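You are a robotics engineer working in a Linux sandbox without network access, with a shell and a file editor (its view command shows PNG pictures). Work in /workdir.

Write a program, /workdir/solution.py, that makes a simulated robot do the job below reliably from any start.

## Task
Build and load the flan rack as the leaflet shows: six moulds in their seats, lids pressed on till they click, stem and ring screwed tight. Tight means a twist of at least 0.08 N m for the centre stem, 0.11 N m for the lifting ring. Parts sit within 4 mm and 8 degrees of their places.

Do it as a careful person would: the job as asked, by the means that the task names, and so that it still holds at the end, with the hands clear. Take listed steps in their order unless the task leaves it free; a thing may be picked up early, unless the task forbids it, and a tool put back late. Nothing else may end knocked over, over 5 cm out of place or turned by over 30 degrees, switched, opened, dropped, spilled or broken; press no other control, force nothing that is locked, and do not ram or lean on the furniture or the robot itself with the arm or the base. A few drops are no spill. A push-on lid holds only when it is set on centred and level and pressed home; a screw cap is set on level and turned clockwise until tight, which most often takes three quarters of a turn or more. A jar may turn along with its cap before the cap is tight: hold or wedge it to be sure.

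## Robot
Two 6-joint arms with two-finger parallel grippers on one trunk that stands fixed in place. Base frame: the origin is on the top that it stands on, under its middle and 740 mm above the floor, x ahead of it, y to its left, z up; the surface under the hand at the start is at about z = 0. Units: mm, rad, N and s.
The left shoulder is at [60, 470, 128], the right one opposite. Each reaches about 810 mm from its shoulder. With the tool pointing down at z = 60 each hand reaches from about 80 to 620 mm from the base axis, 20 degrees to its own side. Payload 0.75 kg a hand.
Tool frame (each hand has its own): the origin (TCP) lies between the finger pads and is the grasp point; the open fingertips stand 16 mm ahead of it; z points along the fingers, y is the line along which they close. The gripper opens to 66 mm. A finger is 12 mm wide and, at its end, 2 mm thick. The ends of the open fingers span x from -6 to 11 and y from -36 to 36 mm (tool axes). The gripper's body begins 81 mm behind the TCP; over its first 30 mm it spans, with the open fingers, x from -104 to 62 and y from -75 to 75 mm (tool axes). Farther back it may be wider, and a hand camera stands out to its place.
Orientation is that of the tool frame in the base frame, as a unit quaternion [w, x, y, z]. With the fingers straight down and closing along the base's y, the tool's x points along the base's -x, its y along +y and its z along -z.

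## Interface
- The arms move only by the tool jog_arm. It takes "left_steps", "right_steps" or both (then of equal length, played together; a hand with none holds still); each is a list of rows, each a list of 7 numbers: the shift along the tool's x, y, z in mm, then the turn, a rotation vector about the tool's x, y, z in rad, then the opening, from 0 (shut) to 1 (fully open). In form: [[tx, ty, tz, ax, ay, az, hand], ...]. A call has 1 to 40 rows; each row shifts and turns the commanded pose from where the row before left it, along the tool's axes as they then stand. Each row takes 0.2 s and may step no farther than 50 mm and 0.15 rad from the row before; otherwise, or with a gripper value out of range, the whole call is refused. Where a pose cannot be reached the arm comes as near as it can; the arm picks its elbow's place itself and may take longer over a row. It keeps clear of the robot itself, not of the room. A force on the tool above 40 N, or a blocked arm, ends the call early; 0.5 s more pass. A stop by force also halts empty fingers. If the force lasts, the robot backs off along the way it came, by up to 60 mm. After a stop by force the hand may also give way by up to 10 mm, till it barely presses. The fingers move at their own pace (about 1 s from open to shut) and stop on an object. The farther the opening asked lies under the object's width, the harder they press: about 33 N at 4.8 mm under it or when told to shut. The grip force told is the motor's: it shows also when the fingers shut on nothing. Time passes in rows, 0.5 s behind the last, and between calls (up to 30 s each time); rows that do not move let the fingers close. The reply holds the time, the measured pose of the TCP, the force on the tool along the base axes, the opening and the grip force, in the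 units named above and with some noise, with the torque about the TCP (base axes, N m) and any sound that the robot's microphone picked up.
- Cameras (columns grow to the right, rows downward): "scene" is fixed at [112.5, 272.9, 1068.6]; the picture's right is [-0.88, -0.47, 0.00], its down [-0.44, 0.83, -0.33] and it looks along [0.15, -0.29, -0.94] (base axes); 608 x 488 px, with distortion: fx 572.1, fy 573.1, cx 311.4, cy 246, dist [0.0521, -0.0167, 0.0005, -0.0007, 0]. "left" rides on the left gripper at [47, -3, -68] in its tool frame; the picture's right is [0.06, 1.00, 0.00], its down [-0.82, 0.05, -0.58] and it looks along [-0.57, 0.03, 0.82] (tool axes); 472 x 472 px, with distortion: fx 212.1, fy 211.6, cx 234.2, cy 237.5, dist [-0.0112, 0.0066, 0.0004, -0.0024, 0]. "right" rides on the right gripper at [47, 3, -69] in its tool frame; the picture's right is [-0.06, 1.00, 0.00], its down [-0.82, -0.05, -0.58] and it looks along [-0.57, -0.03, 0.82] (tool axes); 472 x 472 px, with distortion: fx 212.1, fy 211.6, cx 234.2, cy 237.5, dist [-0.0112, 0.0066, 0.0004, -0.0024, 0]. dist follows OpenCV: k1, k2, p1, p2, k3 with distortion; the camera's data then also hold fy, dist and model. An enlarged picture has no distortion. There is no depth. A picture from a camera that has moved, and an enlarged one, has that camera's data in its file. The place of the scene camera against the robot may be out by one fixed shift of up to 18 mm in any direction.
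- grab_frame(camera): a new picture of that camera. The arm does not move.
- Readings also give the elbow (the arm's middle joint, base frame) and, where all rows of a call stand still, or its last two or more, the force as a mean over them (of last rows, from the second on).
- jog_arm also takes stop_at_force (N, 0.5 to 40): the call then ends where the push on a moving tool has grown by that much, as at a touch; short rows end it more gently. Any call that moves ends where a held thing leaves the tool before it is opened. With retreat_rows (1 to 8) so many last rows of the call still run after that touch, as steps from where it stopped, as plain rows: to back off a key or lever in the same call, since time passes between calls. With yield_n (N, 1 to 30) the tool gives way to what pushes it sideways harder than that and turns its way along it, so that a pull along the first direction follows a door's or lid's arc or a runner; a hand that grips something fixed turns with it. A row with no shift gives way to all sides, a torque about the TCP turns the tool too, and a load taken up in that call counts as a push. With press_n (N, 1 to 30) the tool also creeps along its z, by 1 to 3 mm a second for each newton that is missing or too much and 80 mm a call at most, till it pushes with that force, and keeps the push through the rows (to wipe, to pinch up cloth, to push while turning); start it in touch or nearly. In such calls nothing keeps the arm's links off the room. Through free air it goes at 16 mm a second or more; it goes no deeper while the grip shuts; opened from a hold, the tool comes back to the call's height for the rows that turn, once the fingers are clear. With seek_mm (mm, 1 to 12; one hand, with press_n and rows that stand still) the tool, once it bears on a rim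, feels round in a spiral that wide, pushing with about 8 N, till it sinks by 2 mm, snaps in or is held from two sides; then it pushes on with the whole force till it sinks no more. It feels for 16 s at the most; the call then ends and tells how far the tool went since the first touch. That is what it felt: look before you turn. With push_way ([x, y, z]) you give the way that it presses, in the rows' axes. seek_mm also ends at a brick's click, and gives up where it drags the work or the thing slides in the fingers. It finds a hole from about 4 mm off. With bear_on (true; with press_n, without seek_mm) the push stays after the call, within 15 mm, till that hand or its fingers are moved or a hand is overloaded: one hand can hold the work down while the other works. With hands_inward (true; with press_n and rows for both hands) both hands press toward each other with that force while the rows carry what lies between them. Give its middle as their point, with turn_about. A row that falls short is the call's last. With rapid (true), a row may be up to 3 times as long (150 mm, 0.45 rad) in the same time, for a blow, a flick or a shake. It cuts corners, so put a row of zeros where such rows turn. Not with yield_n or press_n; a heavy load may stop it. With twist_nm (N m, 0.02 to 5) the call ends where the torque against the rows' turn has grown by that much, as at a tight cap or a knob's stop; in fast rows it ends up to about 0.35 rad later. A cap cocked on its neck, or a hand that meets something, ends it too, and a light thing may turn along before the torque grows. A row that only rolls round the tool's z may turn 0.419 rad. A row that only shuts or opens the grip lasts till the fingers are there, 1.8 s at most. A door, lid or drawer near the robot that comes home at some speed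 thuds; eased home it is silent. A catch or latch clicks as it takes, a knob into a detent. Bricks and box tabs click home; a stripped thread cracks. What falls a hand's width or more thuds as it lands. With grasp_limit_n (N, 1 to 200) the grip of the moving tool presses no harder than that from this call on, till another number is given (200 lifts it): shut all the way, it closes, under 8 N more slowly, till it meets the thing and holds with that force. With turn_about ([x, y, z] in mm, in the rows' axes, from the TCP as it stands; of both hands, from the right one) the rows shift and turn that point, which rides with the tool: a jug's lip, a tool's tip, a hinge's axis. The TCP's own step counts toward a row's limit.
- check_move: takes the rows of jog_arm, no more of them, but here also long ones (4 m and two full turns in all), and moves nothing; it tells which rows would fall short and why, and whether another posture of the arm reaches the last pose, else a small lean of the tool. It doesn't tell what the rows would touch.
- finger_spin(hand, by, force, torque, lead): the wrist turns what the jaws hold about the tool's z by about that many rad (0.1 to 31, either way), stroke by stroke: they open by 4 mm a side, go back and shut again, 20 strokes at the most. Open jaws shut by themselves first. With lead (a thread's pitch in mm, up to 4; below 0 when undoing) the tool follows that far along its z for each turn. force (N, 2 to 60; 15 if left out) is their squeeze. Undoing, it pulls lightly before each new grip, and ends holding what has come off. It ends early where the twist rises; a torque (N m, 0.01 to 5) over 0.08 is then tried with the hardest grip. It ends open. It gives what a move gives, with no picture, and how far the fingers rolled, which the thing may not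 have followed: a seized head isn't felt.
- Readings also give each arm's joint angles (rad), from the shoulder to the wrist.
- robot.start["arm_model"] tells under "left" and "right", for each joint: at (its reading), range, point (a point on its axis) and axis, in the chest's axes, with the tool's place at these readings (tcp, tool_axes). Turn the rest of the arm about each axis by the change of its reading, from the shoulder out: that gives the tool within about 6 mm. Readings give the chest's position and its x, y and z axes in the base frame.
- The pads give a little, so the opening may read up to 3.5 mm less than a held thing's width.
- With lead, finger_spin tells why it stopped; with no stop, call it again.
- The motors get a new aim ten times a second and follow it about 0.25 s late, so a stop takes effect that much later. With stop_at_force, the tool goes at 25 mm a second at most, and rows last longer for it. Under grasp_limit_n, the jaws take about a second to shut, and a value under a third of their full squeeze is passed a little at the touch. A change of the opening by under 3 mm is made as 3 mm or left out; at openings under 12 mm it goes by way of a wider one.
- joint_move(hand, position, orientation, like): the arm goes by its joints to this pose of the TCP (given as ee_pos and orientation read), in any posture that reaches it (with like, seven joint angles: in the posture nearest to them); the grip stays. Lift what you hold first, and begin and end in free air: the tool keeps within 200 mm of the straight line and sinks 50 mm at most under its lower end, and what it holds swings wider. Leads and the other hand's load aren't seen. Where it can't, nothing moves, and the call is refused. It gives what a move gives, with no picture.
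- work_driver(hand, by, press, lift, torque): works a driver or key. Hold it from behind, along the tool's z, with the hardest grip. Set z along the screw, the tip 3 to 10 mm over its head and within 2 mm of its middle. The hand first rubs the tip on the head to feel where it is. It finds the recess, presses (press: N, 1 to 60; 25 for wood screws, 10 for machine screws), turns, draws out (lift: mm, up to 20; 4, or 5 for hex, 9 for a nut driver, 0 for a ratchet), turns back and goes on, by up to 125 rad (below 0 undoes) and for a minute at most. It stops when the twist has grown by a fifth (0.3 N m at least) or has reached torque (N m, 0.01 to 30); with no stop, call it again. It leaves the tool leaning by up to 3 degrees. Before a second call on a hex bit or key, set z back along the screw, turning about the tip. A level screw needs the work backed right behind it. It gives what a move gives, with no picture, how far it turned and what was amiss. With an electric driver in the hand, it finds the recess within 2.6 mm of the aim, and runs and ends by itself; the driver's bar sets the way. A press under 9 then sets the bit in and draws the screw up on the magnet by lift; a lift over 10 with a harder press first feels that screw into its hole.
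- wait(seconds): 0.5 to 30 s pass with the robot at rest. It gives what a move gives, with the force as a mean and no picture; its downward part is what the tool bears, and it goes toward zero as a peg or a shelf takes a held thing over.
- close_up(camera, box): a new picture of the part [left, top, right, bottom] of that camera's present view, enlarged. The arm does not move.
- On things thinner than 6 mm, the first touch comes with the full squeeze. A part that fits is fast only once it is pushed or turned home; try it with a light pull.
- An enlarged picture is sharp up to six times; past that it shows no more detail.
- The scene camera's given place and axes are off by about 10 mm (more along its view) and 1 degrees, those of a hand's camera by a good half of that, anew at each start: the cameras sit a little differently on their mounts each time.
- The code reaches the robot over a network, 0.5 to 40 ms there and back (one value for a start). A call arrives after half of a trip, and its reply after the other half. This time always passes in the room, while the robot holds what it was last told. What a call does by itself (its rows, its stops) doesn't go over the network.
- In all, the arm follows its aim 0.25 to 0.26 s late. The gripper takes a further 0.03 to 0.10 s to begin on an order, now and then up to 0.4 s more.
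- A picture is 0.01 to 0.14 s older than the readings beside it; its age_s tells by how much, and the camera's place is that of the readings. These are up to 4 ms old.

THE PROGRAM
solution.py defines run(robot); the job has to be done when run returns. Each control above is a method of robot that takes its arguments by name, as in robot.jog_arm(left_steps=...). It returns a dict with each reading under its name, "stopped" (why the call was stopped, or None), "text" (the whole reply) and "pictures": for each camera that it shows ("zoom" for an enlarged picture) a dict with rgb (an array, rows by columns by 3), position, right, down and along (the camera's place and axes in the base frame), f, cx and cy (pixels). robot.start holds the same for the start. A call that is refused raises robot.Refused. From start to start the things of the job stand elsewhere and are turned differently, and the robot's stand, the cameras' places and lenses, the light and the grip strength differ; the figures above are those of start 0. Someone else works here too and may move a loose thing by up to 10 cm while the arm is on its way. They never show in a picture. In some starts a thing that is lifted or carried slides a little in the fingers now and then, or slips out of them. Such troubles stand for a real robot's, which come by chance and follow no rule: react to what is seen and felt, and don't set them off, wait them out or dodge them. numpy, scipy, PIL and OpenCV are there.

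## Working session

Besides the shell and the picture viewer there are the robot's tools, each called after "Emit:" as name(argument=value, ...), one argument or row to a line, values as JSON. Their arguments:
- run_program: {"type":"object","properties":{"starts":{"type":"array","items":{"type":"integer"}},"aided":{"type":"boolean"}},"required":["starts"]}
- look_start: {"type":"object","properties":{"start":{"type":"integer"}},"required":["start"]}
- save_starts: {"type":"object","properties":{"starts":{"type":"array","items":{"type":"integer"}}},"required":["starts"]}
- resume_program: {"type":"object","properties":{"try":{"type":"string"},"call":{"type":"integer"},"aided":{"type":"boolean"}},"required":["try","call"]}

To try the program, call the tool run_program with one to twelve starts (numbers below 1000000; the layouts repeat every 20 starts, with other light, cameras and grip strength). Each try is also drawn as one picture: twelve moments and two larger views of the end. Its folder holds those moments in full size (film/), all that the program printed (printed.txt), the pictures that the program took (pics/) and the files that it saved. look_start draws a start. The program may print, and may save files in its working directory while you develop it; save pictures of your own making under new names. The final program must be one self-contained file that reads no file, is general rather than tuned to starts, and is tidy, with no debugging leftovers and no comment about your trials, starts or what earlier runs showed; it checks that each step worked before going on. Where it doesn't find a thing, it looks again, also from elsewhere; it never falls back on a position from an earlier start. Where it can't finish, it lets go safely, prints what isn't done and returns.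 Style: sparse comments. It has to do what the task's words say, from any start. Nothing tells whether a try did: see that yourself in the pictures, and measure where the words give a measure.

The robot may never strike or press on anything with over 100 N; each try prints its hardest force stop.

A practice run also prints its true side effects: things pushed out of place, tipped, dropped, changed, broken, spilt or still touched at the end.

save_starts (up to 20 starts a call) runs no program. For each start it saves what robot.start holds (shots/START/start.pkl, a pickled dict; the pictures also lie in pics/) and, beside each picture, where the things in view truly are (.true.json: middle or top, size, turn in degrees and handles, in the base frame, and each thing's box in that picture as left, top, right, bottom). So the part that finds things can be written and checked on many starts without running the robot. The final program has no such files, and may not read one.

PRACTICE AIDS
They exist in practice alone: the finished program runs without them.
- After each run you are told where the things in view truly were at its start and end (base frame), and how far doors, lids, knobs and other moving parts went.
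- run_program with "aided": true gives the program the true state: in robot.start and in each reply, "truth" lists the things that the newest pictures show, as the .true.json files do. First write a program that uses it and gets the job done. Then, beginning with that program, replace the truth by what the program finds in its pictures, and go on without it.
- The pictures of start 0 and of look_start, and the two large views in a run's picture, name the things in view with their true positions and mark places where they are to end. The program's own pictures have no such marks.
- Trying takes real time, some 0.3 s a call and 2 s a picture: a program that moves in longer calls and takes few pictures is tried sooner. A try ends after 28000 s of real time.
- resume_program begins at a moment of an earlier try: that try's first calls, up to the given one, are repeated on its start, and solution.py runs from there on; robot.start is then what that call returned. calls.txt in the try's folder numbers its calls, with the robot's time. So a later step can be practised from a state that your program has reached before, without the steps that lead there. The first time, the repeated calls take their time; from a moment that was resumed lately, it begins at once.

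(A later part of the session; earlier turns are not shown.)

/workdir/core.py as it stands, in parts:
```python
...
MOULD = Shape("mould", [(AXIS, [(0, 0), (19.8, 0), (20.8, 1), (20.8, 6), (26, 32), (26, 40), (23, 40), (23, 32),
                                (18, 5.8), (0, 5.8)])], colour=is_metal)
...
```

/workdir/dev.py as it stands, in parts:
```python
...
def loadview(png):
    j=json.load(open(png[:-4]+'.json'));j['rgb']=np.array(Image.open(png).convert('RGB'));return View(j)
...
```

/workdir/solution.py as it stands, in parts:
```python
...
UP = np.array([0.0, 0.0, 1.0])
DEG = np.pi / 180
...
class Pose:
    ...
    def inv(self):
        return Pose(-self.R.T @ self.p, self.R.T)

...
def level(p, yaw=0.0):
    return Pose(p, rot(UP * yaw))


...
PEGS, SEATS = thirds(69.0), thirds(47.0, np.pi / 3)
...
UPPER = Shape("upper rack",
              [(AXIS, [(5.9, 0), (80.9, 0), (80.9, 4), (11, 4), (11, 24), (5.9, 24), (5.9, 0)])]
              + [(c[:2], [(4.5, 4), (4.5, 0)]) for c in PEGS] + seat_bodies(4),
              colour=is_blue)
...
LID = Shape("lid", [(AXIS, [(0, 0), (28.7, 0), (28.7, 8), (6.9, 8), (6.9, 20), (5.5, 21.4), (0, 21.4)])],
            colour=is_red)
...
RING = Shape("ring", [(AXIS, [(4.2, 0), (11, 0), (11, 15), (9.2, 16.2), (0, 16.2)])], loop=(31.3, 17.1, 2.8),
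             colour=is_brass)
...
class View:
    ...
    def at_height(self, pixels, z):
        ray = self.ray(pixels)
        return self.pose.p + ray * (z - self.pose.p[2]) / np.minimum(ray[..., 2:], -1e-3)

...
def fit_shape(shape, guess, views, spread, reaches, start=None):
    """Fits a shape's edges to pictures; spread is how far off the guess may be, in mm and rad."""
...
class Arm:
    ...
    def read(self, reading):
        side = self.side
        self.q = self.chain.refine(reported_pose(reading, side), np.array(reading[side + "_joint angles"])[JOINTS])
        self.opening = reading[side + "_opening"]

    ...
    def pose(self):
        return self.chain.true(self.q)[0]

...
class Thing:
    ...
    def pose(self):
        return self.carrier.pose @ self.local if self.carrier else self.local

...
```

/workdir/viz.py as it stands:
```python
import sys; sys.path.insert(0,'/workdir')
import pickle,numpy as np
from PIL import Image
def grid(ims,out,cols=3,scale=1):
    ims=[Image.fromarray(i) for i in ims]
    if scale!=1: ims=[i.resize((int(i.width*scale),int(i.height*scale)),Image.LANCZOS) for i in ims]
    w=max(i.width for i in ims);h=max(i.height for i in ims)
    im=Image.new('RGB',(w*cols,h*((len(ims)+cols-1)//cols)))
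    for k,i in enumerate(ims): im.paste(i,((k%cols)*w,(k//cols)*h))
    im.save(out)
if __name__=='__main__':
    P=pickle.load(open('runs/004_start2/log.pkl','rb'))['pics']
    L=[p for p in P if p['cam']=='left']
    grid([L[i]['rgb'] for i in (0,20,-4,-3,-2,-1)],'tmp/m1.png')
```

View /workdir/tmp/m1.png

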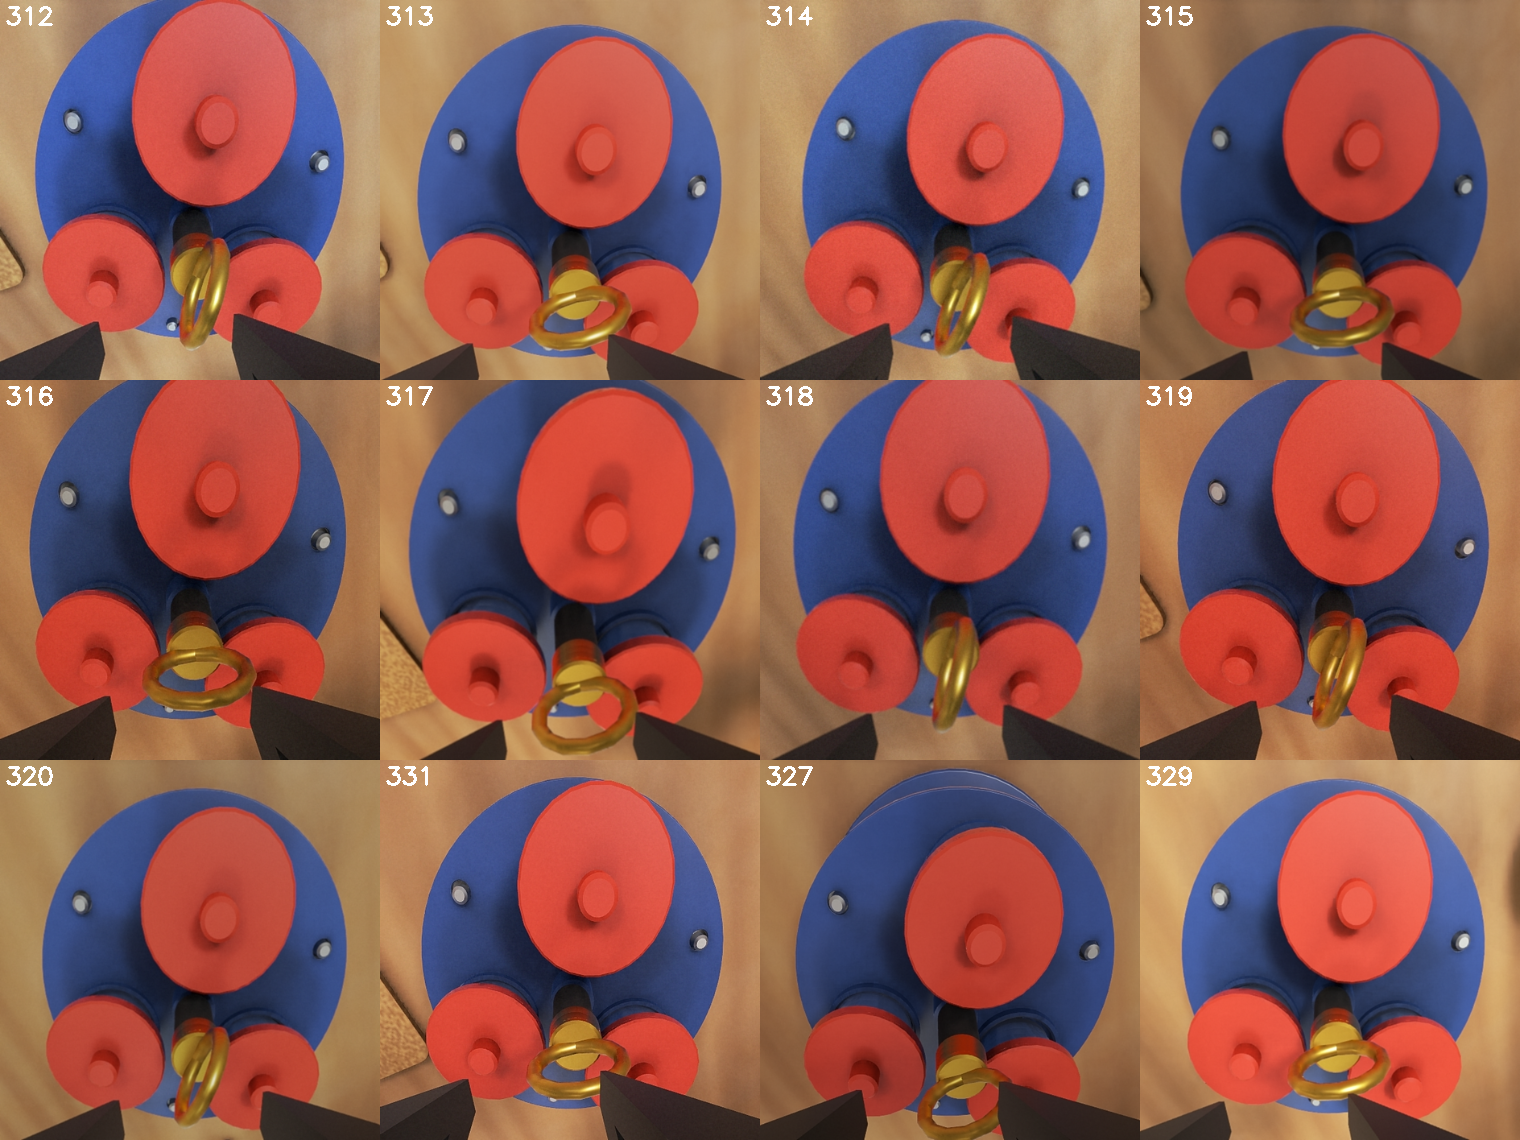

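View /workdir/runs/035_start318/film.png

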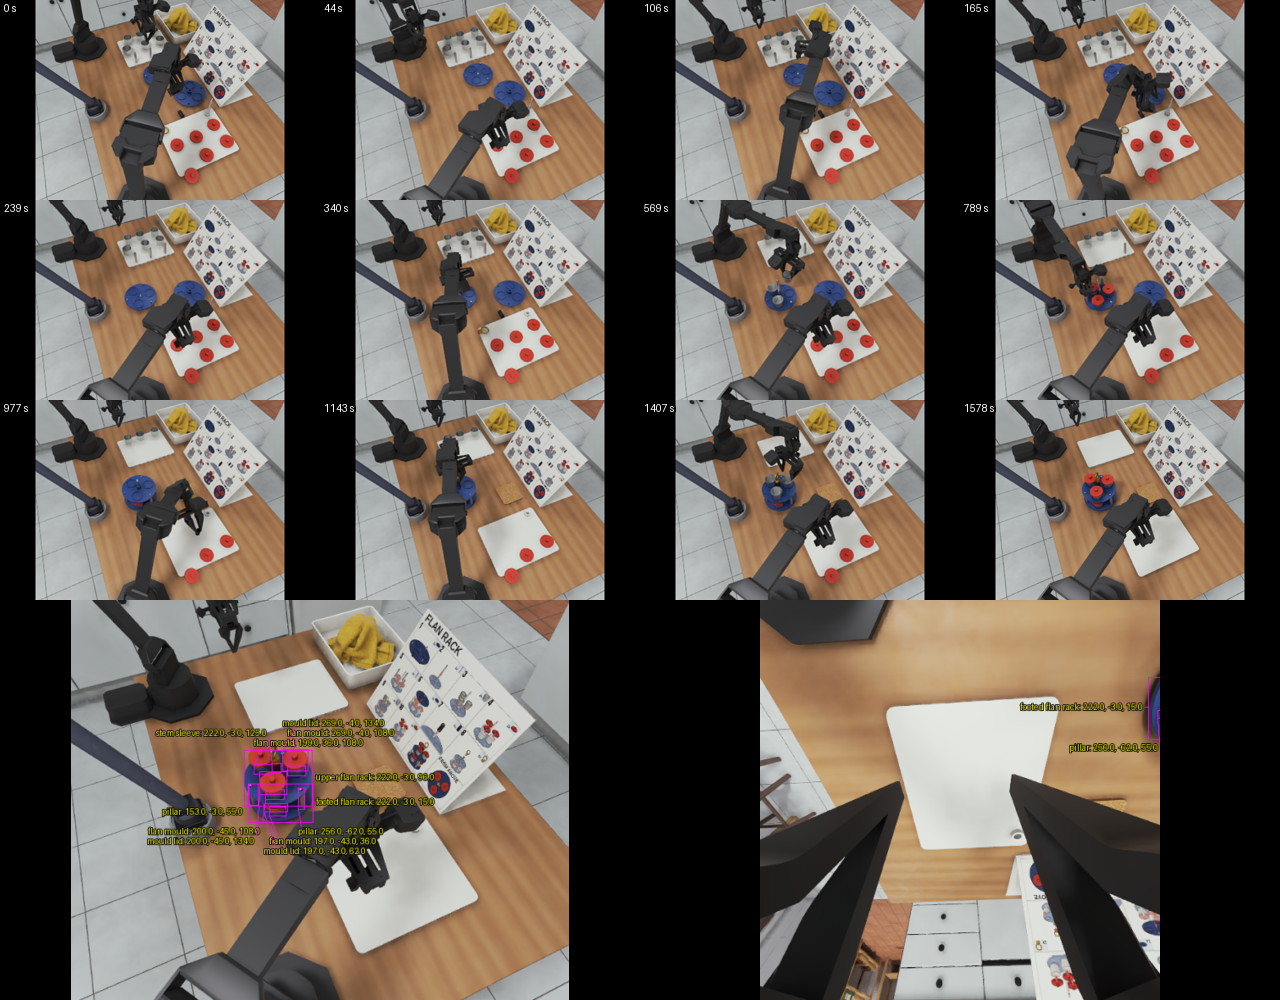

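View /workdir/runs/035_start327/film.png

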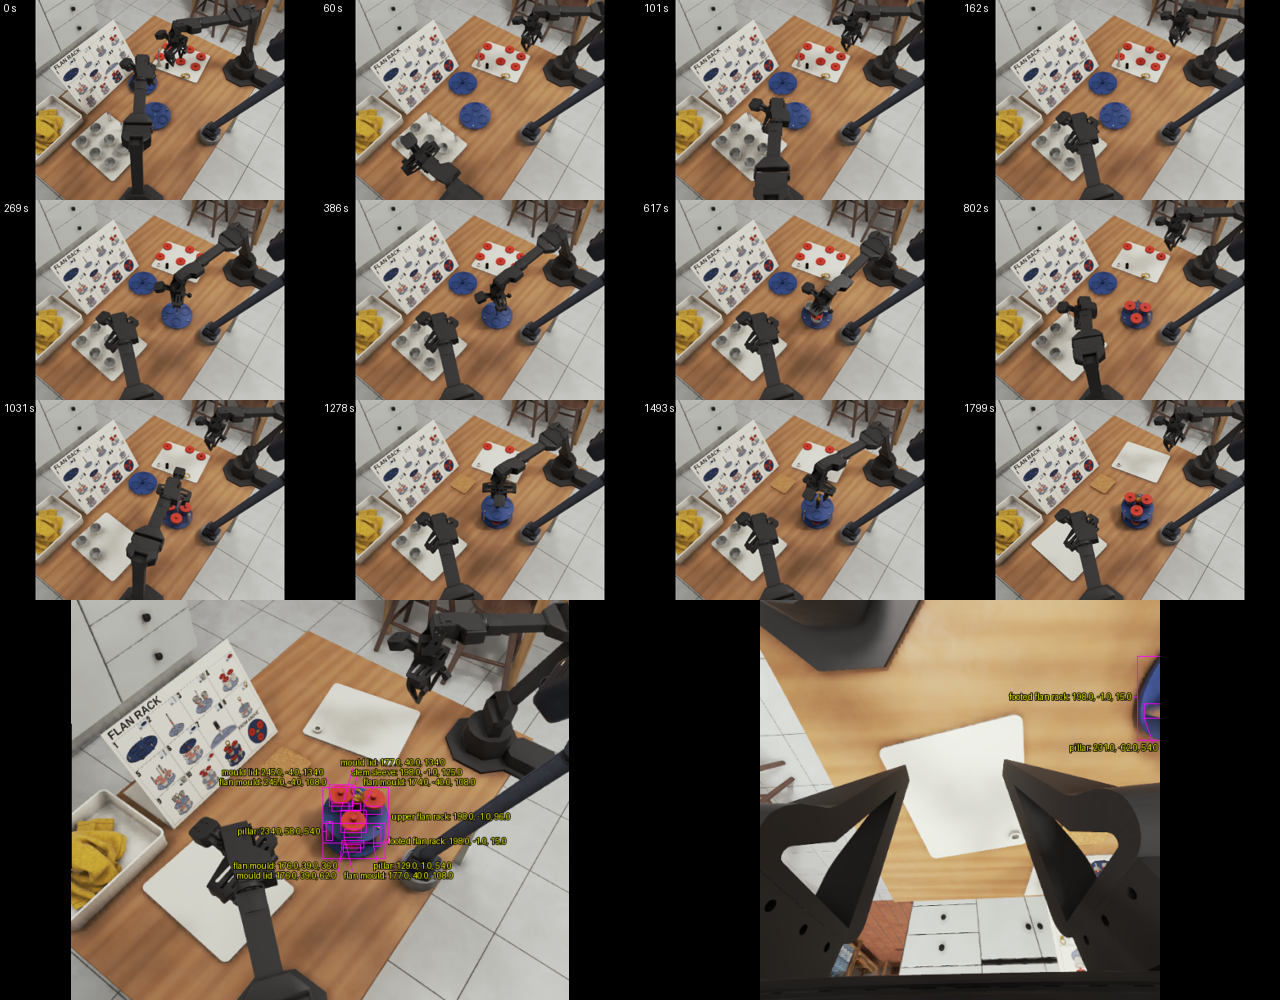

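```bash
cd /workdir; python3 - <<'E'
from dev import *
import re
for s in (312,313,314,315,316,317,318,319,320,331,327,329):
    f=max(glob.glob(f'runs/035_start{s}/pics/*.png'),key=lambda f:int(f.split('/')[-1].split('_')[0]))
    v=loadview(f);c=v.at_height(v.size/2,88)
    best=max((fit_shape(UPPER,level([c[0]+dx,c[1]+dy,84],y*DEG),[v],[12,12,8,.06,.06,.1],(36,18,9,4,2)) for dx in(-10,10) for dy in(-10,10) for y in (50,70)),key=lambda f:f.merit)
    u=best.pose;v.blockers=[]
    r=max((fit_shape(RING,u@level(z*UP,y*DEG),[v],[1,1,3,.01,.01,.15],(9,4,2)) for y in range(0,180,15) for z in (58,62)),key=lambda f:f.merit)
    L=[max((fit_shape(LID,u@level(p+z*UP),[v],[2,2,3,.03,.03,.01],(9,4,2)) for z in (40,44)),key=lambda f:f.merit) for p in SEATS]
    print(s,f'rack {best.score:.2f} ring {r.score:.2f}',u.inv(r.pose.p).round(1),'lids z',[float(u.inv(l.pose.p)[2].round(1)) for l in L])
T=[]
for f in sorted(glob.glob('runs/034*/log.txt')):
    T.append([abs(float(m)) for m in re.findall(r'PULL \[.*?, .*?, (.*?)\]',open(f).read())])
print(T)
E
diff <(sed -n '/def regrip/,$p' tmp/src033/j_hands.py) <(sed -n '/def regrip/,$p' src/j_hands.py) && echo "screw code same"; grep -n "open(\|import " solution.py
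```

```text
312 rack 0.18 ring 0.36 [ 0.1  0.  58.6] lids z [40.6, 41.2, 40.7]
313 rack 0.14 ring 0.38 [ 0.7 -0.1 59.2] lids z [40.7, 41.0, 44.8]
314 rack 0.08 ring 0.16 [ 0.4  0.8 61.5] lids z [39.1, 39.5, 39.9]
315 rack 0.09 ring 0.09 [-0.1  0.5 61.2] lids z [35.0, 40.3, 37.8]
316 rack 0.17 ring 0.38 [ 0.6  0.4 58.7] lids z [40.7, 41.1, 40.9]
317 rack 0.16 ring 0.38 [ 0.6 -0.1 58.6] lids z [41.1, 41.3, 40.4]
318 rack 0.15 ring 0.28 [ 0.   0.2 59.2] lids z [41.0, 41.6, 40.8]
319 rack 0.17 ring 0.43 [-1.1  0.4 59.1] lids z [40.4, 41.1, 40.8]
320 rack 0.08 ring 0.24 [ 0.   0.1 53. ] lids z [34.4, 38.5, 37.4]
331 rack 0.14 ring 0.37 [ 1.  -0.1 58.1] lids z [42.7, 38.7, 38.0]
327 rack 0.08 ring 0.07 [ 0.1 -0.4 59.6] lids z [40.4, 43.0, 40.6]
329 rack 0.11 ring 0.20 [ 0.2  0.8 57.7] lids z [37.7, 34.1, 44.1]
[[0.13, 0.27], [0.11, 0.24], [0.13, 0.23], [0.21, 0.28], [0.14, 0.24], [0.2, 0.28], [0.15, 0.22], [0.13, 0.26], [0.17, 0.28], [0.23, 0.28], [0.13, 0.24], [0.15, 0.24]]
screw code same
2:import contextlib
3:import copy
4:import functools
5:import itertools
7:import cv2
8:import numpy as np
9:from scipy.optimize import least_squares
10:from scipy.spatial import ConvexHull, KDTree
11:from scipy.spatial.transform import Rotation
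```

```bash
cd /workdir; python3 - <<'E'
from dev import *
for s in (327,329,315,316):
    f=max(glob.glob(f'runs/035_start{s}/pics/*.png'),key=lambda f:int(f.split('/')[-1].split('_')[0]))
    v=loadview(f);c=v.at_height(v.size/2,88);F=[]
    for dx,dy,y in itertools.product((-30,-15,0,15,30),(-30,-15,0,15,30),(60,)):
        g=level([c[0]+dx,c[1]+dy,84],y*DEG)
        for reaches in ((36,18,9),(9,4,2)):
            v.blockers=[(sh,g@level(p+z*UP)) for p in SEATS for sh,z in ((MOULD,5),(LID,40.2))]+[(RING,g@level(58*UP))]
            fit=fit_shape(UPPER,g,[v],[12,12,8,.06,.06,.1],reaches);g=fit.pose
        F.append(fit)
    best=max(F,key=lambda f:f.merit);u=best.pose;v.blockers=[]
    r=max((fit_shape(RING,u@level(z*UP,y*DEG),[v],[1,1,3,.01,.01,.15],(9,4,2)) for y in range(0,180,15) for z in (58,62)),key=lambda f:f.merit)
    L=[max((fit_shape(LID,u@level(p+z*UP),[v],[2,2,3,.03,.03,.01],(9,4,2)) for z in (40,44)),key=lambda f:f.merit) for p in SEATS]
    print(s,f'rack {best.score:.2f} ring {r.score:.2f}',u.inv(r.pose.p).round(1),'lids z',[float(u.inv(l.pose.p)[2].round(1)) for l in L])
E
```

```text
327 rack 0.48 ring 0.36 [-0.4  0.5 58.4] lids z [40.8, 41.3, 40.5]
329 rack 0.50 ring 0.37 [ 0.4  0.1 58.2] lids z [41.6, 41.7, 40.8]
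315 rack 0.39 ring 0.32 [ 0.4  0.3 58.4] lids z [41.7, 41.9, 41.2]
316 rack 0.45 ring 0.38 [ 0.6  0.3 58.5] lids z [40.9, 41.1, 41.0]
```

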